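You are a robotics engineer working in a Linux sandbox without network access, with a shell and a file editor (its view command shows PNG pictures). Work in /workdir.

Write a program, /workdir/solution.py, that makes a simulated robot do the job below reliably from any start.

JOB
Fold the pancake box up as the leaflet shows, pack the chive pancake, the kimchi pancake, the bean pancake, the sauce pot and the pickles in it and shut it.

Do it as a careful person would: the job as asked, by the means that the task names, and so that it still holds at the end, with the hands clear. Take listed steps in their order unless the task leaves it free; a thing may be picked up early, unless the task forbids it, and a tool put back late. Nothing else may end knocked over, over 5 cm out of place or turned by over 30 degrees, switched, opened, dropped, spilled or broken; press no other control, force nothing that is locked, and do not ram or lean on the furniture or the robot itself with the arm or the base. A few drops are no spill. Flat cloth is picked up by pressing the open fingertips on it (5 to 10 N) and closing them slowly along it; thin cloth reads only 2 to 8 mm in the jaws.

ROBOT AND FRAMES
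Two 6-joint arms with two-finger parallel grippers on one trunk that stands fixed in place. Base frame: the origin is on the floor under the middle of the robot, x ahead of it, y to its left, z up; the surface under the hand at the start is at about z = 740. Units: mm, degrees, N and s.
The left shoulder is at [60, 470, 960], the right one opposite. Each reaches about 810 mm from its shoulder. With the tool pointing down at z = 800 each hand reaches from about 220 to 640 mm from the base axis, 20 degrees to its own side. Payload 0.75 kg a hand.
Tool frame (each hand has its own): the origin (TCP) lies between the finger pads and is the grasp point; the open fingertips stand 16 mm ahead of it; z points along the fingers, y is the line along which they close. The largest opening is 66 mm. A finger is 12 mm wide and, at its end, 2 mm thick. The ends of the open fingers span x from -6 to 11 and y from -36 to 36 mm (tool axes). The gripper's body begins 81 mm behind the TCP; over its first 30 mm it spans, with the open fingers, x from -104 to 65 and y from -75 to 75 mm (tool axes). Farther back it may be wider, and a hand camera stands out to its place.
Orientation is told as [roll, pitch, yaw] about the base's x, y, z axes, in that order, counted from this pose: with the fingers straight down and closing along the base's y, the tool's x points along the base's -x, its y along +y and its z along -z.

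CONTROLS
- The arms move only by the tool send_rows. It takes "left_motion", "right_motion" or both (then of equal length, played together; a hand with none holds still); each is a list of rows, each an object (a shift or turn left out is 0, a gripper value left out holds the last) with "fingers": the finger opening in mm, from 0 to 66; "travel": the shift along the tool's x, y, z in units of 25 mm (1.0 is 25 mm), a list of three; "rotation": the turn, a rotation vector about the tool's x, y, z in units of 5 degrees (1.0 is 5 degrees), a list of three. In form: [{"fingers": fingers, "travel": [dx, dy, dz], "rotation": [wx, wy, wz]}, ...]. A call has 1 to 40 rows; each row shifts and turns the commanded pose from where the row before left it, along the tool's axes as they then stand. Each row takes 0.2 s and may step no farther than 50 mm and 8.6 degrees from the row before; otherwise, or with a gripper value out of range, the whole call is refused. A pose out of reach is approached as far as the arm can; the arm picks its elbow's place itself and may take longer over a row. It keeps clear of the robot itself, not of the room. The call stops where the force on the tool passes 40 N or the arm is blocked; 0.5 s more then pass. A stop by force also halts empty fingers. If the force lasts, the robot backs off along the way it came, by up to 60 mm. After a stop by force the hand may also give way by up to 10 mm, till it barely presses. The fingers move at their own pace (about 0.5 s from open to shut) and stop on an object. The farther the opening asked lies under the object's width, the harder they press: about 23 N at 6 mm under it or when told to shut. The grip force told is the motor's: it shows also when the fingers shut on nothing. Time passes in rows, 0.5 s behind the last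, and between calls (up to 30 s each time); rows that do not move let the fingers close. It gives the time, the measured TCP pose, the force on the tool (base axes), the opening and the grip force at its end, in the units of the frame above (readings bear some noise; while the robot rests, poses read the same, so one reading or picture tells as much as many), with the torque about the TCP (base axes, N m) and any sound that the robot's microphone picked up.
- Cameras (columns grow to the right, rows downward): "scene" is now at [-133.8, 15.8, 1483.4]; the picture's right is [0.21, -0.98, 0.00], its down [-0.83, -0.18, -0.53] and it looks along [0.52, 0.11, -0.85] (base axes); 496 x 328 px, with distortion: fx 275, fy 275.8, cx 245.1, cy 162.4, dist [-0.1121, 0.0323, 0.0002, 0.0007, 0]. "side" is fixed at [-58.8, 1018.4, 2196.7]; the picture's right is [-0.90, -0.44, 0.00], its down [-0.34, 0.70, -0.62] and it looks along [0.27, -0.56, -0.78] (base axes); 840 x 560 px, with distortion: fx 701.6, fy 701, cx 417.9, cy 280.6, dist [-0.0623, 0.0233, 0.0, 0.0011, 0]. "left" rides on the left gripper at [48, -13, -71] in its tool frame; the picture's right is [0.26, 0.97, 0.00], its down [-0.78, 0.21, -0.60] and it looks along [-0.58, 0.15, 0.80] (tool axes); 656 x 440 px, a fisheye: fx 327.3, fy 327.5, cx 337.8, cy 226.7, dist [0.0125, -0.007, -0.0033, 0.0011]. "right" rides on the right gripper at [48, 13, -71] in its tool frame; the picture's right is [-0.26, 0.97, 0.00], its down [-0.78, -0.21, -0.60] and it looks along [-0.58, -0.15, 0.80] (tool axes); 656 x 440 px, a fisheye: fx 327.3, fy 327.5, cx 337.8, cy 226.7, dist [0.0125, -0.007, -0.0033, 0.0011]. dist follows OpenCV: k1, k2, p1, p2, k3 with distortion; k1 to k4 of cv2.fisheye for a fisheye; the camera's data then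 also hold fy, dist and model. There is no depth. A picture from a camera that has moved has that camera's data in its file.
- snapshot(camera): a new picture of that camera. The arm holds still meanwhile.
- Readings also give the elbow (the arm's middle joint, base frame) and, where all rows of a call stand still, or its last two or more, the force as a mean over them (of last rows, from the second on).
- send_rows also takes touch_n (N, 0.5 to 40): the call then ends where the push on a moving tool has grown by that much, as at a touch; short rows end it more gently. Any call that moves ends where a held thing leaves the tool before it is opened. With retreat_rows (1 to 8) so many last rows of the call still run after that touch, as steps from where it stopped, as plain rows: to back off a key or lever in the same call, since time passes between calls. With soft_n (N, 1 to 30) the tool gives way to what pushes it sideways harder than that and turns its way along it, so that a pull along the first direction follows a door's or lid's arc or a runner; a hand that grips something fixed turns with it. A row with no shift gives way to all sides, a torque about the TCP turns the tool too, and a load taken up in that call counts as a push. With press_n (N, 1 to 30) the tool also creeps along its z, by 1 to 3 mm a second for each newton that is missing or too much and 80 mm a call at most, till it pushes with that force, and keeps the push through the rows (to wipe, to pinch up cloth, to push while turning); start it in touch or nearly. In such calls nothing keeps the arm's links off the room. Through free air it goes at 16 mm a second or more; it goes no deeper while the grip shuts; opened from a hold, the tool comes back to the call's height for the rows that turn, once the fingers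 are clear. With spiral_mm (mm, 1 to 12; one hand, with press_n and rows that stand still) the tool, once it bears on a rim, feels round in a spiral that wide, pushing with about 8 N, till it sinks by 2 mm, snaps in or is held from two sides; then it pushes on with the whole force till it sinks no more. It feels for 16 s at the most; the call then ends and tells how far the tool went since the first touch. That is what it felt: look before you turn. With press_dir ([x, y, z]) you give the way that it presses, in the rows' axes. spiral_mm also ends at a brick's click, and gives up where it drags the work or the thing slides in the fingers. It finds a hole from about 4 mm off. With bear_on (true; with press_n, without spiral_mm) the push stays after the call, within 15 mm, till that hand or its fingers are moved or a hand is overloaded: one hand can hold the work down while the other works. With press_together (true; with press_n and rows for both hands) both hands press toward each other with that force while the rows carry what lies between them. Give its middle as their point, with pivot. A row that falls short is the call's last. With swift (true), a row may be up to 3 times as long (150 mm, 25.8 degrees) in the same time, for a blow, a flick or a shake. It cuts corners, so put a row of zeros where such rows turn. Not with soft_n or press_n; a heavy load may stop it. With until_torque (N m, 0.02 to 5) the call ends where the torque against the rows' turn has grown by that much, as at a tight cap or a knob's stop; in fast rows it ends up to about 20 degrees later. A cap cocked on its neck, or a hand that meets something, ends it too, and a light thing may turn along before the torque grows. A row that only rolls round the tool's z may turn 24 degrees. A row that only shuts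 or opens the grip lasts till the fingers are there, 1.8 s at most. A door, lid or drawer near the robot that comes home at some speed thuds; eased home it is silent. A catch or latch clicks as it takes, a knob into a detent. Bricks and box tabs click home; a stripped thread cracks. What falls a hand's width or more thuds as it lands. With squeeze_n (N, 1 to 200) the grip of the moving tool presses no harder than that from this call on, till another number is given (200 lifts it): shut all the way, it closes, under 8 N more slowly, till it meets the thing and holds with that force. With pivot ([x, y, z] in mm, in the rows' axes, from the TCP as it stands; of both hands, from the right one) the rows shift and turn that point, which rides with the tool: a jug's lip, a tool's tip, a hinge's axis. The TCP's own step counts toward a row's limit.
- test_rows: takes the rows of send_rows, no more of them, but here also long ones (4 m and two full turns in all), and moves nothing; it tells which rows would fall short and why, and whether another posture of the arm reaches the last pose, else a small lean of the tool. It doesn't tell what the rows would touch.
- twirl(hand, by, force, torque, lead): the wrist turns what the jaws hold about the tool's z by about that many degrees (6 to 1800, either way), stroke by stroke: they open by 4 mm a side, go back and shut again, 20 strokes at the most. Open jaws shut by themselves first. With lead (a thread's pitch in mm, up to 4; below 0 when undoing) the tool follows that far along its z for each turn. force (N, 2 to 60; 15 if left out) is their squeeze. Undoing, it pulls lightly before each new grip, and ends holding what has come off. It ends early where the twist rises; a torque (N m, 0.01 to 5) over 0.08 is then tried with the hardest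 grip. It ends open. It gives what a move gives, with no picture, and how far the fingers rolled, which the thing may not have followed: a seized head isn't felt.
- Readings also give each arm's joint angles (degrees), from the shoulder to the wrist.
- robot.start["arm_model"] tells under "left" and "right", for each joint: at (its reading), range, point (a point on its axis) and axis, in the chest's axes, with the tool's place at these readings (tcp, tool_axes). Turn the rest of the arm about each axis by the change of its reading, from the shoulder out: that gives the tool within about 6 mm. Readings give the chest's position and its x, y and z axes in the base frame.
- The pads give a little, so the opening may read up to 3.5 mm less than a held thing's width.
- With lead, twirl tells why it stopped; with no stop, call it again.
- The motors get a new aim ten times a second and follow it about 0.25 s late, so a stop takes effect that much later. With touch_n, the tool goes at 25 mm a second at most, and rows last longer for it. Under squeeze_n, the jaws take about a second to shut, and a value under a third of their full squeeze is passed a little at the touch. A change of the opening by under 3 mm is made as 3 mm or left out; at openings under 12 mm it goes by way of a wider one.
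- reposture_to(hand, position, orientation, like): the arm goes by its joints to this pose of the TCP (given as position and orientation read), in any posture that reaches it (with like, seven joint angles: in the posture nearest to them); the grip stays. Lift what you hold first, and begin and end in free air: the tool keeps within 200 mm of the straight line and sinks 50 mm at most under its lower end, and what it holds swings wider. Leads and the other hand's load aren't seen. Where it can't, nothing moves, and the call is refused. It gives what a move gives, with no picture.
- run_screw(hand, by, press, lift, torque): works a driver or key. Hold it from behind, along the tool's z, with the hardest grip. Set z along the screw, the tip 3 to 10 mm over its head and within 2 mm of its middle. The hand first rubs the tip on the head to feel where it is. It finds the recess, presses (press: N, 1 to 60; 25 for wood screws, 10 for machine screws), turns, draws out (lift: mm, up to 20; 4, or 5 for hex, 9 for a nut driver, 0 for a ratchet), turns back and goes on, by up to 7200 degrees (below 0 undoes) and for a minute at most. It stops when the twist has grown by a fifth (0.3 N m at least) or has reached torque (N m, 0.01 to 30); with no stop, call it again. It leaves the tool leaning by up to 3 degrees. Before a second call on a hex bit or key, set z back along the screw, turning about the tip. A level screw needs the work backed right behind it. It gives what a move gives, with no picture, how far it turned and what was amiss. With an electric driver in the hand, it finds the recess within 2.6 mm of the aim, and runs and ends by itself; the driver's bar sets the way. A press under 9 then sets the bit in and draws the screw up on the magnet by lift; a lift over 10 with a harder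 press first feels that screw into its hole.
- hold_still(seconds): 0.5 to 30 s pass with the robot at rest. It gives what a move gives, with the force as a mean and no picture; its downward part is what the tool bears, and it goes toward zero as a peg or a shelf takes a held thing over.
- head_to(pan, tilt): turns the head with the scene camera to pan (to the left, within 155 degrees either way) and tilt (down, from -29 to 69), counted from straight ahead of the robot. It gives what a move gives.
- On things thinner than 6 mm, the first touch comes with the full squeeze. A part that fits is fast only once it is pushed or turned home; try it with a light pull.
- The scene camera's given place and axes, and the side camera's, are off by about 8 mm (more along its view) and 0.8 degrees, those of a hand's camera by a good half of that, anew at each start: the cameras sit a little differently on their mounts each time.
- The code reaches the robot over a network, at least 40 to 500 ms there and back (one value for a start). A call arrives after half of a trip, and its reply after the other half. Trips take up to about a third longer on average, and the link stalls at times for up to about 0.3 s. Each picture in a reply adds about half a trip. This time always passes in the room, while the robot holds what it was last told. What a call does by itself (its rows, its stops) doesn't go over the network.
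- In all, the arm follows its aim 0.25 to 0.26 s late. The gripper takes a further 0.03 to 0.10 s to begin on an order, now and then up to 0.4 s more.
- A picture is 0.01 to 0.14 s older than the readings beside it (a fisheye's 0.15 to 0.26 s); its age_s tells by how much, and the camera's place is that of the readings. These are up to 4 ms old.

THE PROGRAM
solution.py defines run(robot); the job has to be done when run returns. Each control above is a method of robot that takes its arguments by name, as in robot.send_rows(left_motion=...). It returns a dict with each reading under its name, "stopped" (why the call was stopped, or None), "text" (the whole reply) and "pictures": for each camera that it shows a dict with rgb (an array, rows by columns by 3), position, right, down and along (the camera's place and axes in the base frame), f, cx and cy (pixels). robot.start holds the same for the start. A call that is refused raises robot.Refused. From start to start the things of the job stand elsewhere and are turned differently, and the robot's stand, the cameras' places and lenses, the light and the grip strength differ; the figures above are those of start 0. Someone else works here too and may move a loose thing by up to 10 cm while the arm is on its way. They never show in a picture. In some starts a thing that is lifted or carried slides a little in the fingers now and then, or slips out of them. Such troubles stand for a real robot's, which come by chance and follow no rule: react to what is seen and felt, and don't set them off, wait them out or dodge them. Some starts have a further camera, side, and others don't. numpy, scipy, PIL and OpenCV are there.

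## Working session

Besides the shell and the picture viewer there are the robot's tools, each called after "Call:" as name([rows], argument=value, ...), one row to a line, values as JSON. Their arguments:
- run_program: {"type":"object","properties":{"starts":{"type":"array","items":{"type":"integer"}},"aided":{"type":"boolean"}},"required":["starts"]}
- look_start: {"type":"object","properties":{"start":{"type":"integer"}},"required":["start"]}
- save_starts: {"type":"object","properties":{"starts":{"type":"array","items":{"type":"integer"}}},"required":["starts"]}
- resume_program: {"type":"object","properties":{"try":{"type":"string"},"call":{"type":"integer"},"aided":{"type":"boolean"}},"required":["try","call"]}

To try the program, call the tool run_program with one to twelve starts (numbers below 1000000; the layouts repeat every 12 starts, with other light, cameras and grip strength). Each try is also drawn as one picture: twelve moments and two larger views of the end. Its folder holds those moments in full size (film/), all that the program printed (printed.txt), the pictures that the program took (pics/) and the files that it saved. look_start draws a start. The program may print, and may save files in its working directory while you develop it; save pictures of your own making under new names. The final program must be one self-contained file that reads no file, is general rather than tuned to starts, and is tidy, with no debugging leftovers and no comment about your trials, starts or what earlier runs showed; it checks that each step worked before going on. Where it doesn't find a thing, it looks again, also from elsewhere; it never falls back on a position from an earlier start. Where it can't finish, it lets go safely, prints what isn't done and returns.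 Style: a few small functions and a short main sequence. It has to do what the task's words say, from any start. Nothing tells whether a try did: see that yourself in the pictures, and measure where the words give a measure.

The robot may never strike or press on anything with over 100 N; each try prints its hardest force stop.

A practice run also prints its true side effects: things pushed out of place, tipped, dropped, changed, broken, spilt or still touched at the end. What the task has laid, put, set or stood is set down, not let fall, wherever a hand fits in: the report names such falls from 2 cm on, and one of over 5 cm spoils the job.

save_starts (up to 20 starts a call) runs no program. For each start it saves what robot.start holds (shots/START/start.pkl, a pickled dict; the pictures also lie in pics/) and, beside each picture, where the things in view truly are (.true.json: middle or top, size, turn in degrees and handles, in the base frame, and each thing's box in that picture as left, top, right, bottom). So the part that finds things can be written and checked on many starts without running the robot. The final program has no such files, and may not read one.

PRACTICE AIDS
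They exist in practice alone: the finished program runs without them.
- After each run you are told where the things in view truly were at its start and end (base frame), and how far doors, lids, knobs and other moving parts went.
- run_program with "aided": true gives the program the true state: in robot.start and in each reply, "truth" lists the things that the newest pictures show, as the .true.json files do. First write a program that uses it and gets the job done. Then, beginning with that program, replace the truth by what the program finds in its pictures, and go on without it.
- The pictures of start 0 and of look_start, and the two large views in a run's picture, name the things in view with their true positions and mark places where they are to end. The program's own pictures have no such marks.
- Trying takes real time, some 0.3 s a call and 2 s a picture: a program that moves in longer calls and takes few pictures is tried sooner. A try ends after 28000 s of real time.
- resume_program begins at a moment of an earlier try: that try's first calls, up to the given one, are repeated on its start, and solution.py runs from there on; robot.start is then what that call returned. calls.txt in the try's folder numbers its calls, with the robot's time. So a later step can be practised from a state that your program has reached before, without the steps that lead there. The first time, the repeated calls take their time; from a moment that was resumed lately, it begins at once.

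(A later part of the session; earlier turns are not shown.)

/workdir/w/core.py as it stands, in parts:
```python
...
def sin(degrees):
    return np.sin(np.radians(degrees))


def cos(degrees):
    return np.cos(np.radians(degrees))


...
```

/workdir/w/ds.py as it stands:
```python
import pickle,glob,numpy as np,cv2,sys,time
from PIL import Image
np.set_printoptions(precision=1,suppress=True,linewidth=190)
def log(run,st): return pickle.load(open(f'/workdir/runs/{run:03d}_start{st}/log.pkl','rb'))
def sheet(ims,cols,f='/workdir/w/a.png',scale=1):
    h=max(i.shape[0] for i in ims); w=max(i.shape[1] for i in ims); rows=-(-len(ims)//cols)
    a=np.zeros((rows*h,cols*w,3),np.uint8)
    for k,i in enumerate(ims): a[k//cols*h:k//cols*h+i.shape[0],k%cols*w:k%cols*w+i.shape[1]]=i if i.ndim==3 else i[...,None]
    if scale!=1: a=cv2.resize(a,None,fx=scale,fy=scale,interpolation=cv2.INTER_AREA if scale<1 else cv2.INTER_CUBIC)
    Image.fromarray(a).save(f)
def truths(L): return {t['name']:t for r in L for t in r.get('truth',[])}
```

```bash
cd /workdir/w; cat steps.py dev.py mk.py x1.py nt.sh ed.py dry.sh; ls -la ../runs | tail -30; df -h /workdir | tail -1
```

```text
def start(rig):
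    rig.call("head_to", pan=0, tilt=52)
    if not any(calibrate(rig) for _ in range(3)):
        raise Trouble("the hands' pictures of the box do not agree")
    rig.anchor()

STEPS = [("start", start), ("clear", clear_table), ("nside", fold_side, "near"), ("fside", fold_side, "far"),
         *[(a[0] + e[0] + "ear", lambda rig, a, e: fold_ear(rig, getattr(rig, a), e), a, e) for a in ("back", "front") for e in ENDS],
         ("front", raise_front), ("lock", lock_front), ("back", raise_back), ("fwing", fold_wing, "far"), ("nwing", fold_wing, "near"), ("flap", fold_flap),
         *[(f.name.split()[0], pack, f) for f in FOODS], ("shut", shut)]


import pickle, base64, zlib
KEEP=globals().get('KEEP',False)
from scipy.spatial import cKDTree
np.set_printoptions(precision=1,suppress=True,linewidth=190)
SHORT=lambda n:n.replace('pancake box','').strip().replace(' ','') or 'box'
def _cub(x,y,z,d=9):
    g=np.stack(np.meshgrid(*[np.linspace(a,b,int(abs(b-a)/d)+2) for a,b in(x,y,z)],indexing='ij'),-1); m=np.ones(g.shape[:3],bool); m[1:-1,1:-1,1:-1]=0; return g[m]
BODY=np.r_[_cub((-20,20),(-77,77),(-100,-73)),_cub((20,67),(-30,30),(-93,-72)),_cub((-110,-40),(-22,22),(-138,-92)),_cub((-38,25),(-35,35),(-225,-100))]
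def fingers(gap):
    out=[]
    for z in np.linspace(16.4,-73,24):
        x0=np.interp(-z,[-16.4,50,73],[-1,-26,-20]); x1=np.interp(-z,[-16.4,35,50,73],[9.3,20,29,20]); y0=(16.4-z)*.088; y1=np.interp(-z,[-16.4,10,35,57],[2,13,22,26])
        for x in np.linspace(x0,x1,7):
            out+=[(x,s*(gap/2+y0),z) for s in(1,-1)]+[(4+(x-4)*.4,s*(gap/2+y1),z) for s in(1,-1)]
    return np.array(out)
def cloud(arm,q,gap,links=True):
    t,R=arm.forward(q); tcp=t-R@TIP; w=tcp-HAND*R[:,2]; e=arm.shoulder+UPPER*(rot(Z,q[0])@rot(Y,q[1]+CRANK))[:,2]
    F=rot(Z,q[0])@rot(Y,q[1]+q[2])
    return np.r_[BODY@R.T+tcp,_cub((-28,28),(-32,32),(0,300),15)@F.T+e],fingers(gap)@R.T+tcp
def f0(v): return ','.join(f'{x:.0f}' for x in np.round(v)+0.)
class Dev(Rig):
    fine=0
    def __init__(s,robot):
        super().__init__(robot); s.truth={}; s.fresh=set(); s.log=[]; s.n=0; s.worst={}; s.looks=[]; s.known={}; s.recent={}; s.told={}; s.stand=None; s.step=''; s.mock=type(robot).__name__=='Mock'; s.note(robot.start)
    def __getstate__(s): return {k:v for k,v in s.__dict__.items() if k not in('robot','log','looks','mock')}
    def note(s,r):
        if 'truth' in r: s.fresh=set()
        for t in r.get('truth',[]):
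            n=SHORT(t['name'])
            if n=='box': s.tsense=np.sign(cos(t['yaw']))
            s.truth[n]=t; s.fresh.add(n)
        if 't' in r: s.t=r['t']; s.recent={}
        if 'truth' in r: s.recent.update(s.trueangles()); s.known.update(s.recent)
        s.log.append({**{k:v for k,v in r.items() if k!='pictures' or KEEP},'n':s.n,'step':s.step,'aim':[a.aim for a in s.arms],'q':[a.joints+a.offsets for a in s.arms]})
        for l in r.get('text','').split('\n'):
            if l and not l.startswith(('t:','left','right','chest','head','stopped','taken','stops so')) and 'picture' not in l and s.n>6: s.out('   ',s.n,l)
    def call(s,control,**k):
        if (type(s.robot).__name__=='Mock'): s.robot.rig=s
        r=super().call(control,**k); s.n+=1; s.note(r)
        if r.get('stopped'): s.out('  STOP',s.n,r['stopped'][:90])
        return r
    def low(s,key,v,lim):
        if v<lim: s.worst[key]=min(v,s.worst.get(key,1e9))
    def play(s,plans,wait=1,**k):
        if (type(s.robot).__name__=='Mock'):
          for i in range(max(map(len,plans.values()))):
            cl=[]
            for a in s.arms:
                q,gap,_=plans[a][min(i,len(plans[a])-1)] if a in plans else (a.aim,a.gap,0)
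                b,f=cloud(a,q,gap); c=np.r_[b,f]; cl.append(c); n='B' if a is s.back else 'F'
                if a not in plans: continue
                s.low(n+'reach',600-np.linalg.norm(a.wrist(*a.forward(q))),15); s.low(n+'q2',70-q[1],4); s.low(n+'q4',175-abs(q[3]),15); s.low(n+'q5',min(126-q[4],q[4]+105),6); s.low(n+'q6',175-abs(q[5]),10); s.low(n+'sing',abs(q[4]),6)
                s.low(n+'table',b[:,2].min()-740,15); s.low(n+'plat',np.hypot(np.maximum(c[:,0]-175,0),np.maximum(c[:,2]-833,0)).min(),45)
                s.low(n+'card',cKDTree(s.frame.world(walls(s.angles))).query(b)[0].min(),10)
                s.low(n+'leaf',np.min(np.where((abs(c[:,1])<330)&(c[:,2]<1020),615+(c[:,2]-740)*.4-c[:,0],99)),10)
            s.low('hands',cKDTree(cl[0]).query(cl[1],distance_upper_bound=40)[0].min(),25)
        if s.fine and not s.mock:
            n=max(map(len,plans.values()))
            for i in range(0,n,s.fine): super().play({a:p[i:i+s.fine] or p[-1:] for a,p in plans.items()},wait*(i+s.fine>=n),**k)
            return
        return super().play(plans,wait,**k)
    def anchor(s):
        if not s.truth: return
        b=s.truth['box']; s.stand=(s.frame.origin.copy(),np.array(b['centre']),atan(-s.frame.axes[0,1],s.frame.axes[1,1])-b['yaw'])
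    def mapped(s,c): return s.stand[0]+rot(Z,s.stand[2])@(c-s.stand[1])*[1,1,0]
    def trueframe(s):
        b=s.truth['box']; return Frame(s.mapped(b['centre']),rot(Z,b['yaw']+s.stand[2])@Y)
    def trueangles(s):
        out={}
        for k in s.fresh:
            if 'now' in s.truth[k]:
                n=s.truth[k]['name'][12:].replace('lid ','').replace(' wall','').replace('wall ','')
                for a,b in(('far','right' if s.tsense>0 else 'left'),('near','left' if s.tsense>0 else 'right')): n=n.replace(b,a)
                out[n]=s.truth[k]['now']
        return out
    def before(s): s.prior=(s.frame.origin,s.frame.axes[:,1]),dict(s.angles)
    def truly(s,views,unsure,agree=None):
        if s.mock: s.say('look') if s.worst else None; return 999
        if agree is None: s.before()
        rec=dict(step=s.step,n=s.n,views=[(v.picture,v.origin,v.axes) for v in views],unsure=unsure,agree=agree,prior=s.prior[0],angles=s.prior[1],got=((s.frame.origin,s.frame.axes[:,1]),dict(s.angles)),q=[(a.joints+a.offsets,a.opening) for a in s.arms]); s.looks.append(rec)
        if agree is None: return
        seen=s.recent if s.truth else {}
        s.say(f'look[{agree}] '+' '.join(f'{k}={v:.0f}'+(f'/{seen[k]:.0f}' if k in seen else '') for k,v in s.angles.items() if k in unsure or k=='back' and 'lid' in unsure or k not in('top','inner') and abs(v-seen.get(k,v))>4))
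        if not s.truth: return agree
        f=s.trueframe(); rec.update(frame=(f.origin,f.axes[:,1]),true=dict(s.known),seen=dict(s.recent),truth=dict(s.truth))
        if np.linalg.norm(f.origin-s.frame.origin)>5: s.out('  WRONG frame')
        for k in unsure:
            if k!='lid' and abs(seen.get(k,s.angles[k])-s.angles[k])>6: s.out('  WRONG',k)
        return agree
    def say(s,tag,arm=None):
        o=[f'{s.n} {tag}']
        if arm: a,r=s.aimed(arm),s.reached(arm); o+=['e',f0(r.at-a.at),'P',f0(a.push),'F',f0(arm.force@s.frame.axes),f'g{arm.opening:.0f}']
        if s.stand:
            f=s.trueframe(); d=[*s.frame.local(f.origin)[:2],atan(*(f.axes[:,0]@s.frame.axes)[1::-1]),s.truth['box']['tilt']]
            if max(map(abs,d))>1.5 and not s.mock: o+=['box',f0(d)]
        if s.worst: o+=['!!',s.step]+[f'{k}:{v:.0f}' for k,v in s.worst.items()]
        s.worst={}; s.out(*o)
    def out(s,*o):
        if s.mock: print(*o)
        else: print(*o,file=open('notes.txt','a'))
    def mark(s,name):
        s.say(f'== {name} t={s.t:.0f}'); pickle.dump((s.n,{**s.__getstate__(),'arms':[a.__dict__ for a in s.arms],'frame':s.frame.__dict__,'foods':{f.name:v for f,v in s.foods.items()},'packed':[f.name for f in s.packed]}),open(f'ck_{name}.pkl','wb'))
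def run(robot):
    g=Dev(robot); todo=STEPS
    if RESUME:
        name,blob=RESUME; d=pickle.loads(zlib.decompress(base64.b64decode(blob)))[1]
        for a,v in zip(g.arms,d.pop('arms')): a.__dict__.update(v)
        g.frame.__dict__.update(d.pop('frame')); g.__dict__.update(d); g.foods={f:g.foods[f.name] for f in FOODS if f.name in g.foods}; g.packed=[f for f in FOODS if f.name in g.packed]; todo=STEPS[[f[0] for f in STEPS].index(name)+1:]
    try:
        for name,f,*args in todo:
            g.step=name; f(g,*args); g.mark(name)
            if name==UNTIL: break
    except Trouble as e: g.say(f'TROUBLE {e}'); print(g.step,'TROUBLE',e)
    finally: pickle.dump(g.log,open('log.pkl','wb')); pickle.dump(g.looks,open('looks.pkl','wb'))
# mk.py steps.py [resume=run:name] [until=name] [dry=7,0]
import zlib,sys,base64,glob,pickle,os
a=dict(x.split('=') for x in sys.argv[2:]); res=None
if 'resume' in a:
    r,n=a['resume'].split(':'); f=glob.glob(f'/workdir/runs/{r}*/ck_{n}.pkl')[0]; res=(n,base64.b64encode(zlib.compress(open(f,'rb').read()))); print('resume',f.split('/')[-2],'call',pickle.load(open(f,'rb'))[0])
src=''.join(open(f).read() for f in ['core.py','rig.py','box.py','see.py','room.py','eyes.py','fold.py','pack.py',*sys.argv[1].split('+'),'dev.py'])+f'\nRESUME={res!r}\nUNTIL={a.get("until")!r}\n'
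open('../solution.py','w').write(src)
if 'dry' in a:
    sys.path.insert(0,'/workdir'); import solution as S, numpy as np, json
    os.makedirs('/tmp/dry',exist_ok=True); os.chdir('/tmp/dry')
    class Mock:
        rig=None; wide=2
        class Refused(Exception): pass
        def __init__(s,i):
            s.start=pickle.load(open(f'/workdir/shots/{i}/start.pkl','rb')); s.start['truth']=json.load(open(f'/workdir/shots/{i}/pics/000_scene.true.json'))['things']; s.r={k:v for k,v in s.start.items() if k not in('pictures','text')}; s.r['stopped']=None
        def put(s,a,q,gap):
            t,R=a.forward(q); s.r.update({a.name+'_position':t-R@S.TIP,a.name+'_orientation':S.Rotation.from_matrix(R@S.DOWN).as_euler('xyz',degrees=True),a.name+'_joint angles':np.insert(q*a.signs,2,0),a.name+'_opening':gap,a.name+'_grip_force':3*(gap>a.gap)})
        def send_rows(s,**k):
            if 'squeeze_n' in k: s.wide=46 if k['squeeze_n']<20 else 2
            for a in s.rig.arms:
                s.put(a,a.aim-a.offsets,max(a.gap,s.wide))
                for r in k.get(a.name+'_motion',[]):
                    s.r['t']+=.2
                    if np.linalg.norm(r['travel'])>2 or np.linalg.norm(r['rotation'])>1.72: print('REFUSED',s.rig.n,np.linalg.norm(r['travel'])*25,np.linalg.norm(r['rotation'])*5)
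            return dict(s.r,heard='click'*int(min(a.push[2] for a in s.rig.arms)<-25))
        def reposture_to(s,hand,position,orientation,like):
            return dict(s.r)
        def __getattr__(s,n): return lambda **k:dict(s.r)
    def calibrate(g):
        S.head_view(g); b=g.truth['box']; g.frame=S.Frame(b['centre'],S.rot(S.Z,b['yaw'])@S.Y); g.table=S.PLAN[(abs(S.PLAN[...,0]-445)<150)&(abs(S.PLAN[...,1])<560)]; return True
    def spot(g,food,floor=0,beside=0):
        t=g.truth[S.SHORT(food.name)]
        if g.step=='clear' and g.n<13+int(a.get('long',0)): return None
        return (*g.foods.get(food,(np.array([*t['centre'][:2],740.]),t['yaw'])),0)
    S.examine=lambda *a:99; S.calibrate=calibrate; S.spot=spot; S.hand_view=lambda g,arm:g; S.raw_view=lambda g,c:S.View({},S.X,S.DOWN)
    for i in eval('np.r_['+a['dry']+']'): print('--- start',i); S.run(Mock(i))

def finely(f,n):
    def g(rig,*a):
        rig.fine=n
        try: f(rig,*a)
        finally: rig.fine=0
    return g
lower_lid=finely(lower_lid,4); tuck_flap=finely(tuck_flap,6)
# nt.sh RUN START from to [grep -v pattern]
awk "/$3/,/$4/" ../runs/0$1_start$2/notes.txt | grep -vE "left the tool|${5:-zzzz}" | sed -E 's/ P 0,0,0//; s/(far|near) (back|front) ear=-[0-9\/-]+ //g; s/array|np.float64//g; s/ +/ /g' | cut -c1-95 | tr '\n' ';'; echo
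def sub(f,*pairs):
    s=open(f).read()
    for a,b in zip(pairs[::2],pairs[1::2]):
        assert s.count(a)==1,(f,s.count(a),a)
        s=s.replace(a,b)
    open(f,'w').write(s)
def redef(f,name,new):
    import re
    s=open(f).read(); m=re.search(r'^def '+name+r'\(.*?(?=^\S|\Z)',s,re.S|re.M); m=re.search(r'^def '+name+r'\(.*\n(?:(?:[ \t].*)?\n)*',s,re.M); assert m,name
    tail='\n\n' if m.end()<len(s) else ''
    open(f,'w').write(s[:m.start()]+(new.strip('\n')+'\n'+tail if new else '')+s[m.end():])
python3 mk.py "$@" 2>&1 | grep -E '!!|REF|---|resume|Error|line|TROUB|== shut' | sed 's/ e 0,0,0.*!!/ !!/; s/(array.*!!/!!/'
drwxr-xr-x  2 agent agent 4096 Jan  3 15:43 039_start7
drwxr-xr-x  2 agent agent 4096 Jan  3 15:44 040_start7
drwxr-xr-x  2 agent agent 4096 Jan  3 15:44 042_start12
drwxr-xr-x  2 agent agent 4096 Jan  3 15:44 042_start13
drwxr-xr-x  2 agent agent 4096 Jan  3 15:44 042_start14
drwxr-xr-x  2 agent agent 4096 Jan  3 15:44 042_start15
drwxr-xr-x  2 agent agent 4096 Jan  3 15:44 042_start16
drwxr-xr-x  2 agent agent 4096 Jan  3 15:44 042_start17
drwxr-xr-x  2 agent agent 4096 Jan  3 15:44 042_start18
drwxr-xr-x  2 agent agent 4096 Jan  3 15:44 042_start19
drwxr-xr-x  2 agent agent 4096 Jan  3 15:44 042_start20
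drwxr-xr-x  2 agent agent 4096 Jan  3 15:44 042_start21
drwxr-xr-x  2 agent agent 4096 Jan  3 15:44 042_start22
drwxr-xr-x  2 agent agent 4096 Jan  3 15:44 042_start23
drwxr-xr-x  2 agent agent 4096 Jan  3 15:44 043_start0
drwxr-xr-x  2 agent agent 4096 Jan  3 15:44 044_start0
drwxr-xr-x  2 agent agent 4096 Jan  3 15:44 045_start101
drwxr-xr-x  2 agent agent 4096 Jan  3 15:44 045_start103
drwxr-xr-x  2 agent agent 4096 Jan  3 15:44 045_start104
drwxr-xr-x  2 agent agent 4096 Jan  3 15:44 045_start106
drwxr-xr-x  2 agent agent 4096 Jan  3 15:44 045_start108
drwxr-xr-x  2 agent agent 4096 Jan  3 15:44 045_start110
drwxr-xr-x  2 agent agent 4096 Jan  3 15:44 046_start110
drwxr-xr-x  2 agent agent 4096 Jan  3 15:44 047_start110
drwxr-xr-x  2 agent agent 4096 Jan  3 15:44 048_start120
drwxr-xr-x  2 agent agent 4096 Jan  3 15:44 048_start121
drwxr-xr-x  2 agent agent 4096 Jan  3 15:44 048_start123
drwxr-xr-x  2 agent agent 4096 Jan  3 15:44 048_start124
drwxr-xr-x  2 agent agent 4096 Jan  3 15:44 048_start128
drwxr-xr-x  2 agent agent 4096 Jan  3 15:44 048_start129
/dev/vda        252G  2.5G   79G   4% /
```

```bash
cd /workdir/runs; du -sh 048* 047* 045* 042_start12; ls -la 048_start120 048_start128 042_start12; cd ../w; cat lk.py lf.py lg.py lh.py; ls ../shots | tr '\n' ' '; ls ../start0/pics
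```

```text
14M	048_start120
43M	048_start121
13M	048_start123
20M	048_start124
48M	048_start128
2.2M	048_start129
31M	047_start110
44M	045_start101
12M	045_start103
48M	045_start104
38M	045_start106
44M	045_start108
13M	045_start110
23M	042_start12
042_start12:
total 23248
drwxr-xr-x  2 agent agent     4096 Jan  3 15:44 .
drwxr-xr-x 71 agent agent     4096 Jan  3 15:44 ..
-rw-r--r--  1 agent agent      687 Jan  1  1970 calls.txt
-rw-r--r--  1 agent agent     8457 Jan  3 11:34 ck_items.pkl
-rw-r--r--  1 agent agent     8459 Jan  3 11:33 ck_views.pkl
-rw-r--r--  1 agent agent  1266069 Jan  1  1970 film.png
-rw-r--r--  1 agent agent 22464257 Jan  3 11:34 log.pkl
-rw-r--r--  1 agent agent       56 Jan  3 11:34 printed.txt
-rw-r--r--  1 agent agent    27966 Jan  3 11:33 solution.py

048_start120:
total 14336
drwxr-xr-x  2 agent agent    4096 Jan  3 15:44 .
drwxr-xr-x 71 agent agent    4096 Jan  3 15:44 ..
-rw-r--r--  1 agent agent   15458 Jan  1  1970 calls.txt
-rw-r--r--  1 agent agent  506751 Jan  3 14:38 ck_back.pkl
-rw-r--r--  1 agent agent  506768 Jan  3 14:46 ck_bean.pkl
-rw-r--r--  1 agent agent  506689 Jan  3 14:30 ck_bfear.pkl
-rw-r--r--  1 agent agent  506693 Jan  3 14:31 ck_bnear.pkl
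-rw-r--r--  1 agent agent  506757 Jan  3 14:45 ck_chive.pkl
-rw-r--r--  1 agent agent  506270 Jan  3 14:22 ck_clear.pkl
-rw-r--r--  1 agent agent  506724 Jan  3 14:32 ck_ffear.pkl
-rw-r--r--  1 agent agent  506934 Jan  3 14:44 ck_flap.pkl
-rw-r--r--  1 agent agent  506710 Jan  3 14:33 ck_fnear.pkl
-rw-r--r--  1 agent agent  506732 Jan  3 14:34 ck_front.pkl
-rw-r--r--  1 agent agent  506683 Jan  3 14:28 ck_fside.pkl
-rw-r--r--  1 agent agent  506803 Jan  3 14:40 ck_fwing.pkl
-rw-r--r--  1 agent agent  506739 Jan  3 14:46 ck_kimchi.pkl
-rw-r--r--  1 agent agent  506664 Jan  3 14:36 ck_lock.pkl
-rw-r--r--  1 agent agent  506487 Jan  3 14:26 ck_nside.pkl
-rw-r--r--  1 agent agent  506858 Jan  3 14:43 ck_nwing.pkl
-rw-r--r--  1 agent agent  506785 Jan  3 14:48 ck_pickles.pkl
-rw-r--r--  1 agent agent  506807 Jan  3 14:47 ck_sauce.pkl
-rw-r--r--  1 agent agent  505355 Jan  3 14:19 ck_start.pkl
-rw-r--r--  1 agent agent 1411409 Jan  1  1970 film.png
-rw-r--r--  1 agent agent 3491068 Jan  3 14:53 log.pkl
-rw-r--r--  1 agent agent    9685 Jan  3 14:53 notes.txt
-rw-r--r--  1 agent agent      40 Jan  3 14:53 printed.txt
-rw-r--r--  1 agent agent   80298 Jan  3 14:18 solution.py

048_start128:
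total 49056
drwxr-xr-x  2 agent agent     4096 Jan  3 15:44 .
drwxr-xr-x 71 agent agent     4096 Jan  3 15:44 ..
-rw-r--r--  1 agent agent    12077 Jan  1  1970 calls.txt
-rw-r--r--  1 agent agent   480813 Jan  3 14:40 ck_back.pkl
-rw-r--r--  1 agent agent   480753 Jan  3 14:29 ck_bfear.pkl
-rw-r--r--  1 agent agent   480747 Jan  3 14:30 ck_bnear.pkl
-rw-r--r--  1 agent agent   480007 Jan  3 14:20 ck_clear.pkl
-rw-r--r--  1 agent agent   480778 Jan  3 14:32 ck_ffear.pkl
-rw-r--r--  1 agent agent   480996 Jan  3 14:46 ck_flap.pkl
-rw-r--r--  1 agent agent   480767 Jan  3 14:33 ck_fnear.pkl
-rw-r--r--  1 agent agent   480815 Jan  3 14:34 ck_front.pkl
-rw-r--r--  1 agent agent   480737 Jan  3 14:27 ck_fside.pkl
-rw-r--r--  1 agent agent   480867 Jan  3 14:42 ck_fwing.pkl
-rw-r--r--  1 agent agent   480747 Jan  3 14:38 ck_lock.pkl
-rw-r--r--  1 agent agent   480543 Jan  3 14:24 ck_nside.pkl
-rw-r--r--  1 agent agent   480922 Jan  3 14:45 ck_nwing.pkl
-rw-r--r--  1 agent agent   479126 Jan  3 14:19 ck_start.pkl
-rw-r--r--  1 agent agent  1498302 Jan  1  1970 film.png
-rw-r--r--  1 agent agent  2691740 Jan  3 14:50 log.pkl
-rw-r--r--  1 agent agent 39158865 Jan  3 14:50 looks.pkl
-rw-r--r--  1 agent agent     7597 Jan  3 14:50 notes.txt
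-rw-r--r--  1 agent agent       50 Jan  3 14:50 printed.txt
-rw-r--r--  1 agent agent    80298 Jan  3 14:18 solution.py
from ds import *
run=int(sys.argv[1])
for s in eval(sys.argv[2]):
    L=log(run,s); N={int(l.split()[0]):l.split() for l in open(f'../runs/{run:03d}_start{s}/notes.txt') if l[0].isdigit() and '==' not in l}; o=[]
    for r in L:
        if r['step']=='lock' and (r['n'] in N or 'heard' in r.get('text','')):
            T={t['name'][12:]:t.get('now') for t in r['truth']}; w=N.get(r['n'],['','-']); f=lambda *ks:'/'.join(f'{T[k]:.0f}' if k in T else '?' for k in ks)
            o.append(' '.join([w[1]]+([w[3],w[8]] if len(w)>8 and w[2]=='e' else [])+[f('front wall','wall top','inner wall'),'E'+f('left front ear','right front ear')]+['S'+f('left side','right side')]*(w[1] in('up','down'))+['CLICK']*r.get('text','').count('click')))
            if 'look' in w[1] and len(sys.argv)<4: break
    print(s,*o,sep='; ')
from ds import *
run=int(sys.argv[1])
for s in eval(sys.argv[2]):
    last={}; o=[]
    for r in log(run,s):
        for t in r.get('truth',[]):
            if 'box' not in t['name'] and t['centre'][2]<758:
                c=np.array(t['centre']); n=t['name'][:5]
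                if n in last and np.linalg.norm(c-last[n])>6: o.append(f"{r['n']} {n} {c.round().astype(int)}")
                last[n]=c
    print(s,*o,sep='; ')
from ds import *
# lg.py run start from to : truth angles per call
L=log(int(sys.argv[1]),int(sys.argv[2]))
for r in L:
    if int(sys.argv[3])<=r['n']<=int(sys.argv[4]): print(r['n'],r.get('t'),*[f"{t['name'][12:].replace(' ','')}={t['now']:.0f}" for t in r.get('truth',[]) if 'now' in t and (len(sys.argv)<6 or any(k in t['name'] for k in sys.argv[5].split(',')))])
from ds import *
# lh.py run starts name [thr]: history of a hinge (near/far names)
for s in eval('np.r_['+sys.argv[2]+']'):
  L=log(int(sys.argv[1]),s); N={int(l.split()[0]):l.split()[1][:5] for l in open(f'../runs/{int(sys.argv[1]):03d}_start{s}/notes.txt') if l[0].isdigit() and '==' not in l}
  for name in sys.argv[3].split(','):
    sense=s%12 in(7,10); n=name.replace('far','right' if sense else 'left').replace('near','left' if sense else 'right'); last=0; o=[]; st=None
    for r in L:
        for t in r.get('truth',[]):
            if t['name'][12:]==n and abs(t['now']-last)>float(sys.argv[4] if len(sys.argv)>4 else 3):
                last=t['now']; o.append((f"|{r['step']}:" if r['step']!=st else '')+f"{last:.0f}"+(f"({N[r['n']]})" if r['n'] in N else '')); st=r['step']
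    print(s,name,*o)
0 1 10 11 12 13 14 15 16 17 18 19 2 20 21 22 23 24 25 26 27 28 29 3 30 31 4 5 6 7 8 9 000_left.json
000_left.png
000_right.json
000_right.png
000_scene.json
000_scene.png
000_side.json
000_side.png
```

```bash
cd /workdir/w; export OMP_NUM_THREADS=1 OPENBLAS_NUM_THREADS=1; cat ds.py; python3 lk.py 48 120,121,128 a; python3 lk.py 45 101,103,104,110 a; sh nt.sh 48 128 "== front" "== lock"
```

```text
import pickle,glob,numpy as np,cv2,sys,time
from PIL import Image
np.set_printoptions(precision=1,suppress=True,linewidth=190)
def log(run,st): return pickle.load(open(f'/workdir/runs/{run:03d}_start{st}/log.pkl','rb'))
def sheet(ims,cols,f='/workdir/w/a.png',scale=1):
    h=max(i.shape[0] for i in ims); w=max(i.shape[1] for i in ims); rows=-(-len(ims)//cols)
    a=np.zeros((rows*h,cols*w,3),np.uint8)
    for k,i in enumerate(ims): a[k//cols*h:k//cols*h+i.shape[0],k%cols*w:k%cols*w+i.shape[1]]=i if i.ndim==3 else i[...,None]
    if scale!=1: a=cv2.resize(a,None,fx=scale,fy=scale,interpolation=cv2.INTER_AREA if scale<1 else cv2.INTER_CUBIC)
    Image.fromarray(a).save(f)
def truths(L): return {t['name']:t for r in L for t in r.get('truth',[])}
120; tap 1,2,3 g0 45/1/1 E88/?; tap -11,1,1 g0 45/1/1 E?/88; over -1,-1,-1 g28 88/98/52 E90/90; down -3,-1,-4 g28 89/97/61 E90/90 S90/?; shut -3,-1,-3 g8 90/71/109 E90/90; press 0,-4,-3 g0 89/91/88 E90/90 CLICK CLICK; look[122] 89/91/88 E90/?
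121; tap 0,1,1 g0 46/1/1 E88/?; tap -11,3,3 g0 46/1/1 E?/88; over 1,0,0 g28 89/98/51 E90/90; down 2,-1,-1 g28 89/97/60 E90/90 S90/?; shut 1,0,2 g8 90/71/109 E90/90; press 0,0,1 g0 90/70/108 E90/90; look[106] 90/70/108 E90/?; down -1,-5,-3 g26 90/70/107 E90/90 S88/?; shut -1,-1,-3 g8 90/70/110 E90/90; press 0,0,1 g0 90/70/108 E90/90; look[111] 90/70/108 E90/?; down -1,-4,-3 g28 90/70/107 E90/90 S88/?; shut 0,-1,-3 g8 90/70/110 E90/90; press -2,-2,1 g0 90/70/108 E90/90; look[112] 90/70/108 E90/?
128; tap -1,4,3 g0 47/1/1 E88/?; tap -9,3,4 g0 46/1/1 E?/88; over 3,0,1 g28 88/98/49 E90/90; down 1,0,0 g28 89/98/59 E90/90 S92/?; shut 3,-1,2 g8 90/71/109 E90/90; press 0,-1,0 g0 90/70/108 E90/90; look[84] 90/70/108 E90/?; down -1,-4,-4 g29 90/70/107 E90/90 S92/?; shut -1,0,-3 g8 90/70/110 E90/90; press 0,0,0 g0 90/70/108 E90/90; look[83] 90/70/107 E90/?; down -2,-4,-3 g29 90/70/107 E90/90 S92/?; shut -1,0,-3 g8 90/70/110 E90/90; press 0,0,0 g0 90/70/108 E90/90; look[84] 90/70/108 E90/?
101; up 2,2,3 g27 88/6/4 E90/89 S90/?; over 2,1,5 g33 88/98/31 E90/90; down 0,1,0 g28 89/97/59 E90/90 S90/?; shut 1,1,2 g8 90/71/110 E90/90; press -2,-3,-3 g0 90/70/108 E90/90; look[86] 90/70/108 E90/?
103; up -1,1,1 g28 87/9/4 E89/89 S?/86; over -1,-1,1 g32 89/98/36 E91/91; down -1,-1,2 g27 90/98/59 E90/90 S?/90; shut 0,-1,3 g8 90/72/108 E90/90; press -1,-2,-2 g0 90/84/95 E90/90 CLICK CLICK; look[110] 89/85/94 E?/90
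104; up 2,1,2 g27 90/4/3 E90/89 S92/?; over 2,1,3 g34 90/98/30 E90/90; down 3,0,6 g29 90/98/56 E90/90 S91/?; shut 3,1,7 g8 90/71/109 E90/90; press -1,-1,-3 g0 90/81/98 E90/90 CLICK CLICK; look[108] 90/81/98 E90/?
110; up 0,0,2 g27 89/4/4 E90/90 S90/?; over 0,-1,3 g31 88/98/36 E90/90; down -1,0,3 g28 89/97/58 E90/90 S90/?; shut 1,0,4 g8 90/71/109 E90/90; press -3,-1,-2 g0 90/84/95 E90/90 CLICK CLICK; look[119] 89/84/95 E90/?
261 == front t=727;264 tap e -1,4,3 P -2,0,0 F 12,6,-4 g0;269 tap e -9,3,4 P 2,0,0 F -12,-10,9 g0;276 over e 3,0,1 P 0,0,-5 F -4,-6,8 g28;279 down e 1,0,0 P 0,0,-8 F 0,2,4 g28;280 shut e 3,-1,2 F 7,10,-10 g8 box 2,-2,0,0;288 press e 0,-1,0 P 0,0,-26 F 4,5,32 g0 box 2,-2,0,0;291 look[84] near back ear=90/97 far back ear=90/95 front=90/90 box -2,-2,0,0;296 down e -1,-4,-4 P 0,0,-8 F -8,-9,11 g29 box -2,-2,0,0;297 shut e -1,0,-3 F 7,9,-4 g8 box -2,-1,0,0;303 press e 0,0,0 P 0,0,-26 F 2,3,29 g0 box -2,-1,0,0;306 look[83] near back ear=90/97 far back ear=90/95 front=86/90 box -2,-1,0,0;311 down e -2,-4,-3 P 0,0,-8 F -7,-9,13 g29 box -2,-1,0,0;312 shut e -1,0,-3 F 6,8,-1 g8;319 press e 0,0,0 P 0,0,-26 F 6,6,36 g0;322 look[84] near back ear=90/97 far back ear=90/95 front=86/90 box -1,-2,-1,0;322 == lock t=902 box -1,-2,-1,0;
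```

View /workdir/runs/048_start128/film.png

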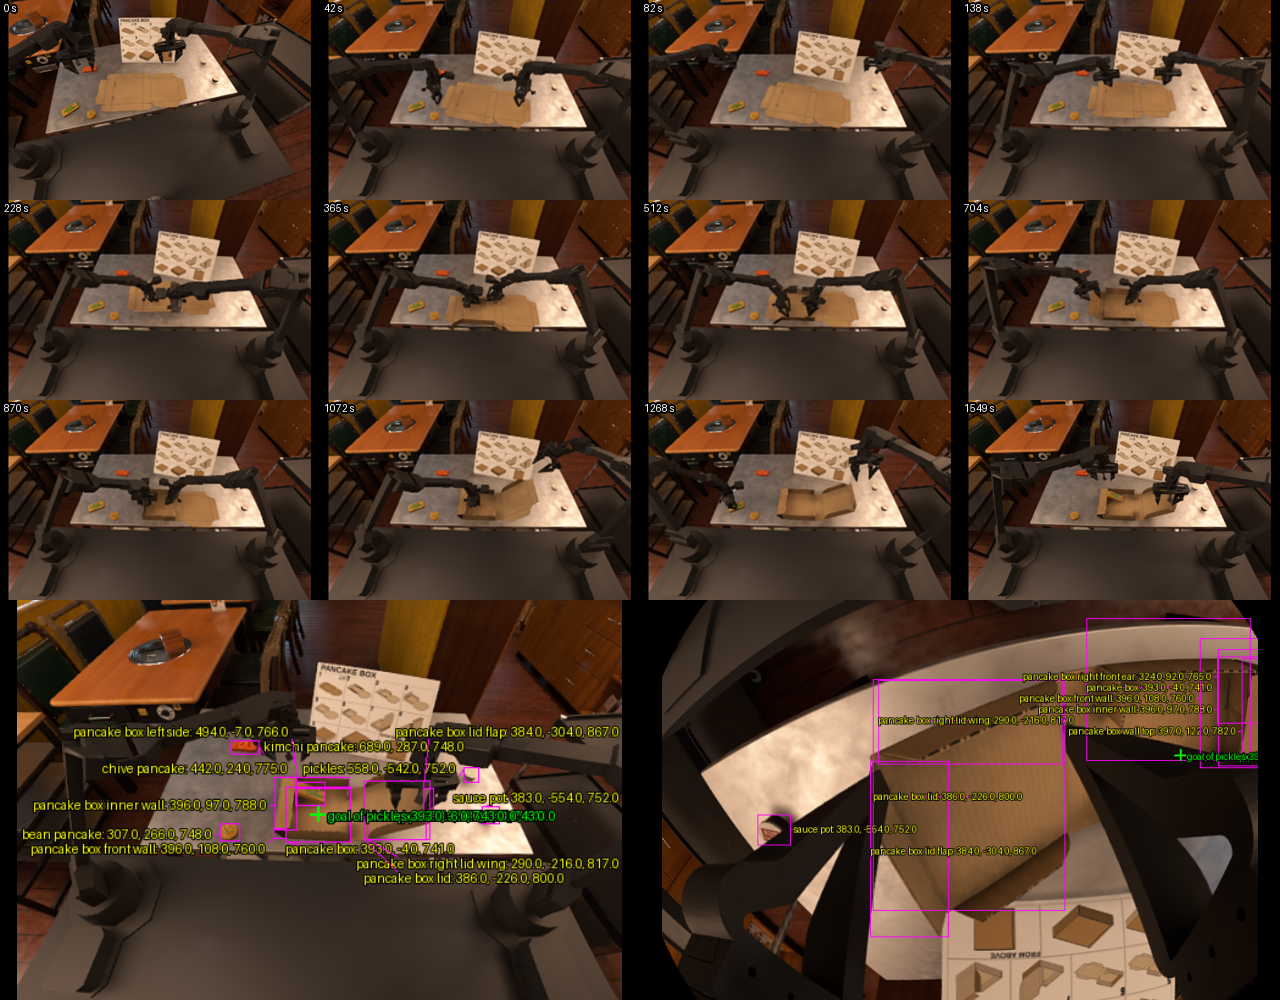

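```bash
cd /workdir/w; export OMP_NUM_THREADS=1 OPENBLAS_NUM_THREADS=1; cat > lk2.py <<'E'
from ds import *
for run,s in eval(sys.argv[1]):
    L=log(run,s); last=None; print('--',run,s)
    for r in L:
        if r.get('step','lock')!='lock': continue
        T={t['name'][12:]:t.get('now') for t in r.get('truth',[])}
        if all(k in T for k in('front wall','wall top','inner wall')):
            a=np.array([T[k] for k in('front wall','wall top','inner wall')]); c=np.radians(np.cumsum(a))
            if a[2]<55 : continue
            y=-96.5-(np.array([48.2,6.5,48.8])*np.cos(c)).sum(); z=1.5+(np.array([48.2,6.5,48.8])*np.sin(c)).sum()
            if last is None or abs(a-last).max()>.15: print(r['n'],a,f'tab y={y:.2f} z={z:.2f}',T.get('left front ear'),T.get('right front ear'),T.get('left side'),T.get('right side'),'CLICK'*r.get('text','').count('click'))
            last=a
E
python3 lk2.py "[(48,120),(48,121),(48,128),(45,101),(45,103),(45,104),(45,110)]"; grep -n "ridge\|26 \* Z\|press" bak45/fold.py | head; python3 - <<'E'
from ds import *
L=log(48,128)
r=[r for r in L if r['step']=='lock'][-8]
for t in r['truth']: print(t)
E
```

```text
-- 48 120
356 [88.7 97.2 61.2] tab y=-72.14 z=4.07 89.5 89.6 90.1 None 
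358 [ 90.   70.9 109.2] tab y=-90.44 z=3.03 89.6 89.6 89.4 None 
359 [ 89.9  72.9 107.3] tab y=-90.46 z=2.82 89.6 89.6 89.4 None 
360 [ 89.6  76.7 102.3] tab y=-89.33 z=2.45 89.6 89.6 89.3 None 
361 [ 89.6  77.1 101.8] tab y=-89.23 z=2.41 89.6 89.6 89.3 None 
362 [ 89.6  77.5 101.5] tab y=-89.31 z=2.36 89.6 89.6 89.2 None 
367 [89.4 90.7 88.5] tab y=-89.31 z=0.90 89.6 89.6 89.2 None CLICKCLICK
-- 48 121
303 [89.  97.6 56.9] tab y=-69.11 z=5.27 89.6 89.6 90.1 None 
304 [89.  97.4 59.5] tab y=-70.96 z=4.42 89.6 89.6 90.1 None 
305 [89.  97.2 60. ] tab y=-71.19 z=4.34 89.6 89.6 90.1 None 
306 [88.8 97.1 59.9] tab y=-71.04 z=4.51 89.5 89.6 90.1 None 
307 [ 89.9  71.  109.1] tab y=-90.44 z=3.03 89.6 89.6 88.4 None 
308 [ 89.9  72.  108.2] tab y=-90.49 z=2.92 89.6 89.6 88.4 None 
309 [ 89.8  69.7 108.5] tab y=-88.88 z=3.21 89.6 89.6 88.4 None 
312 [ 89.8  69.7 108.2] tab y=-88.62 z=3.22 89.6 89.6 88.4 None 
315 [ 89.7  70.1 107.7] tab y=-88.52 z=3.19 89.6 89.6 88.3 None 
316 [ 89.7  69.9 107.7] tab y=-88.36 z=3.22 89.6 None 88.3 91.6 
317 [ 89.7  69.9 107.5] tab y=-88.19 z=3.23 89.6 None 88.3 91.6 
323 [ 90.   70.1 110. ] tab y=-90.47 z=3.11 89.6 89.6 88.3 None 
324 [ 89.9  71.2 109. ] tab y=-90.52 z=3.01 89.6 89.6 88.4 None 
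325 [ 89.8  69.7 108.6] tab y=-88.96 z=3.20 89.6 89.6 88.4 None 
332 [ 89.7  70.1 107.6] tab y=-88.44 z=3.19 89.6 89.6 88.3 None 
333 [ 89.7  69.9 107.8] tab y=-88.45 z=3.22 89.6 None 88.3 91.5 
334 [ 89.7  69.9 107.6] tab y=-88.28 z=3.22 89.6 None 88.3 91.5 
336 [ 89.7  69.9 107.4] tab y=-88.11 z=3.23 89.6 None 88.3 91.5 
343 [ 90.   70.1 110. ] tab y=-90.47 z=3.11 89.6 89.6 88.3 None 
344 [ 90.   70.5 109.6] tab y=-90.46 z=3.07 89.6 89.6 88.3 None 
345 [ 89.8  69.7 108.5] tab y=-88.88 z=3.21 89.6 89.6 88.3 None 
352 [ 89.7  70.1 107.6] tab y=-88.44 z=3.19 89.6 89.6 88.3 None 
353 [ 89.7  69.9 107.7] tab y=-88.36 z=3.22 89.6 89.6 88.3 None 
354 [ 89.7  69.9 107.5] tab y=-88.19 z=3.23 89.6 None 88.3 91.5 
-- 48 128
277 [88.7 97.6 58.8] tab y=-70.59 z=4.71 89.6 89.6 91.6 None 
278 [88.7 97.6 58.6] tab y=-70.43 z=4.78 89.6 89.6 91.6 None 
280 [ 89.9  71.1 109. ] tab y=-90.44 z=3.02 89.6 89.6 91.6 None 
281 [ 89.9  71.6 108.6] tab y=-90.51 z=2.96 89.6 89.6 91.6 None 
282 [ 89.8  69.6 108.6] tab y=-88.88 z=3.22 89.6 89.6 91.6 None 
288 [ 89.7  70.1 107.7] tab y=-88.52 z=3.19 89.6 89.6 91.6 None 
289 [ 89.7  69.9 107.8] tab y=-88.45 z=3.22 None 89.6 91.6 91.5 
290 [ 89.7  69.9 107.6] tab y=-88.28 z=3.22 89.6 None 91.6 91.5 
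292 [ 89.7  69.9 107.4] tab y=-88.11 z=3.23 89.6 None 91.6 91.5 
297 [ 90.   70.1 110. ] tab y=-90.47 z=3.11 89.6 89.6 91.6 None 
298 [ 90.   70.5 109.6] tab y=-90.46 z=3.07 89.6 89.6 91.6 None 
299 [ 89.8  69.7 108.3] tab y=-88.71 z=3.21 89.6 89.6 91.6 None 
303 [ 89.7  70.1 107.5] tab y=-88.35 z=3.20 89.6 89.6 91.6 None 
304 [ 89.7  69.9 107.5] tab y=-88.19 z=3.23 89.6 None 91.6 91.5 
312 [ 90.   70.1 110. ] tab y=-90.47 z=3.11 89.6 89.6 91.6 None 
313 [ 90.   70.7 109.4] tab y=-90.45 z=3.05 89.6 89.6 91.6 None 
314 [ 89.8  69.7 108.5] tab y=-88.88 z=3.21 89.6 89.6 91.6 None 
319 [ 89.7  70.1 107.6] tab y=-88.44 z=3.19 89.6 89.6 91.6 None 
320 [ 89.7  69.9 107.7] tab y=-88.36 z=3.22 89.6 None 91.6 91.5 
321 [ 89.7  69.9 107.5] tab y=-88.19 z=3.23 89.6 None 91.6 91.5 
-- 45 101
286 [88.6 96.9 59.3] tab y=-70.43 z=4.91 89.5 89.5 90.3 None 
287 [ 90.   70.6 109.5] tab y=-90.45 z=3.06 89.6 89.6 90.3 None 
288 [ 89.9  71.3 108.9] tab y=-90.52 z=2.99 89.6 89.6 90.3 None 
289 [ 89.8  69.6 108.6] tab y=-88.88 z=3.22 89.6 89.6 90.3 None 
296 [ 89.7  69.8 107.9] tab y=-88.45 z=3.23 89.6 89.6 90.3 None 
297 [ 89.7  69.8 107.7] tab y=-88.28 z=3.23 89.6 None 90.3 90.2 
-- 45 103
340 [89.7 97.6 59.3] tab y=-70.92 z=4.09 89.6 89.6 None 90.2 
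341 [ 89.9  71.9 108.3] tab y=-90.49 z=2.93 89.6 89.6 None 89.8 
343 [ 89.6  77.3 101.7] tab y=-89.31 z=2.39 89.6 89.6 None 89.8 
344 [ 89.6  77.4 101.5] tab y=-89.23 z=2.38 89.6 89.6 None 89.8 
350 [90.3 84.5 94.6] tab y=-89.26 z=1.49 90.5 89.8 None 89.7 CLICKCLICK
351 [89.4 85.3 93.8] tab y=-89.26 z=1.51 89.6 89.6 None 89.7 
-- 45 104
335 [89.6 97.7 56.4] tab y=-68.77 z=5.12 89.6 89.6 91.3 None 
336 [ 90.   70.8 109.4] tab y=-90.53 z=3.04 89.6 89.6 91.3 None 
337 [ 89.9  71.  109.2] tab y=-90.53 z=3.03 89.6 89.6 91.3 None 
338 [ 89.6  77.3 101.7] tab y=-89.31 z=2.39 89.6 89.6 91.3 None 
339 [ 89.6  77.5 101.4] tab y=-89.22 z=2.37 89.6 89.6 91.3 None 
344 [90.5 80.8 98.2] tab y=-89.23 z=1.88 90.0 90.0 91.2 None CLICKCLICK
345 [89.5 80.9 98.1] tab y=-89.23 z=2.00 None 89.6 91.2 90.2 
-- 45 110
330 [88.7 97.1 58.6] tab y=-70.04 z=5.02 89.5 89.5 90.0 None 
331 [88.6 97.  58.3] tab y=-69.74 z=5.23 89.5 89.5 90.0 None 
332 [ 89.9  71.  109.1] tab y=-90.44 z=3.03 89.6 89.6 90.0 None 
333 [ 89.9  71.2 109. ] tab y=-90.52 z=3.01 89.6 89.6 90.0 None 
334 [ 89.6  77.7 101.3] tab y=-89.30 z=2.34 89.6 89.6 90.0 None 
341 [89.5 84.3 94.8] tab y=-89.27 z=1.61 89.6 89.6 90.0 None CLICKCLICK
87:    """Poses that press an open finger on a flat panel's edge, lift it by friction, and let it go."""
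260:    """Roll the inner wall over the ears, pinch the double wall and press its tabs home."""
280:            rig.go(arm, pose([0, -93.3, 54], axes, push=-10 * Z), pose([0, -93.3, 54], axes, push=-26 * Z), step=3, wait=3)
281:            rig.say('press', arm)  #DEV
{'name': 'pancake box', 'centre': [391.0, -4.0, 741.0], 'size': [203.0, 193.0, 3.0], 'yaw': 179.0, 'tilt': 0, 'foot_top_z': [740.0, 743.0]}
{'name': 'chive pancake', 'centre': [370.0, 399.0, 748.0], 'size': [100.0, 50.0, 17.0], 'yaw': 118.0, 'tilt': 0, 'foot_top_z': [740.0, 757.0]}
{'name': 'pancake box inside', 'top': [391.0, -6.0, 743.0], 'size': [176.0, 156.0], 'yaw': 179.0}
{'name': 'kimchi pancake', 'centre': [689.0, 287.0, 748.0], 'size': [100.0, 50.0, 17.0], 'yaw': 85.0, 'tilt': 0, 'foot_top_z': [740.0, 757.0]}
{'name': 'bean pancake', 'centre': [307.0, 266.0, 748.0], 'size': [56.0, 56.0, 17.0], 'yaw': 117.0, 'tilt': 0, 'foot_top_z': [740.0, 757.0]}
{'name': 'sauce pot', 'centre': [383.0, -554.0, 752.0], 'size': [51.0, 51.0, 25.0], 'yaw': 65.0, 'tilt': 0, 'foot_top_z': [740.0, 765.0]}
{'name': 'pickles', 'centre': [558.0, -542.0, 752.0], 'size': [51.0, 51.0, 25.0], 'yaw': -23.0, 'tilt': 0, 'foot_top_z': [740.0, 765.0]}
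{'name': 'pancake box wall top', 'centre': [393.0, 89.0, 791.0], 'moves': 'turns', 'axis': [1.0, -0.02, 0.0], 'pivot': [393.0, 93.0, 790.0], 'now': 69.7, 'shut_open': [90.0, 0.0]}
{'name': 'pancake box inner wall', 'centre': [393.0, 85.0, 768.0], 'handles': [[393.0, 85.0, 753.0]], 'moves': 'turns', 'axis': [1.0, -0.02, 0.0], 'pivot': [393.0, 86.0, 792.0], 'now': 108.4, 'shut_open': [90.0, 0.0]}
{'name': 'pancake box front wall', 'centre': [393.0, 93.0, 766.0], 'moves': 'turns', 'axis': [1.0, -0.02, 0.0], 'pivot': [393.0, 93.0, 741.0], 'now': 89.8, 'shut_open': [90.0, 0.0]}
{'name': 'pancake box left back ear', 'centre': [462.0, -97.0, 765.0], 'handles': [[442.0, -94.0, 755.0]], 'moves': 'turns', 'axis': [0.03, 0.0, -1.0], 'pivot': [489.0, -100.0, 766.0], 'now': 95.0, 'shut_open': [90.0, 0.0]}
{'name': 'pancake box back wall', 'centre': [388.0, -125.0, 741.0], 'moves': 'turns', 'axis': [-1.0, 0.02, 0.0], 'pivot': [388.0, -101.0, 741.0], 'now': 0.0, 'shut_open': [90.0, 0.0]}
{'name': 'pancake box left front ear', 'centre': [465.0, 88.0, 765.0], 'handles': [[442.0, 88.0, 754.0]], 'moves': 'turns', 'axis': [-0.03, 0.0, 1.0], 'pivot': [494.0, 87.0, 766.0], 'now': 89.6, 'shut_open': [90.0, 0.0]}
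{'name': 'pancake box right front ear', 'centre': [321.0, 91.0, 765.0], 'handles': [[344.0, 91.0, 760.0]], 'moves': 'turns', 'axis': [-0.03, 0.0, -1.0], 'pivot': [292.0, 92.0, 766.0], 'now': 89.6, 'shut_open': [90.0, 0.0]}
{'name': 'pancake box right back ear', 'centre': [315.0, -92.0, 765.0], 'handles': [[335.0, -90.0, 760.0]], 'moves': 'turns', 'axis': [0.03, 0.0, 1.0], 'pivot': [288.0, -95.0, 766.0], 'now': 96.7, 'shut_open': [90.0, 0.0]}
{'name': 'pancake box left side', 'centre': [492.0, -6.0, 766.0], 'moves': 'turns', 'axis': [-0.02, -1.0, 0.0], 'pivot': [492.0, -6.0, 741.0], 'now': 91.6, 'shut_open': [90.0, 0.0]}
```

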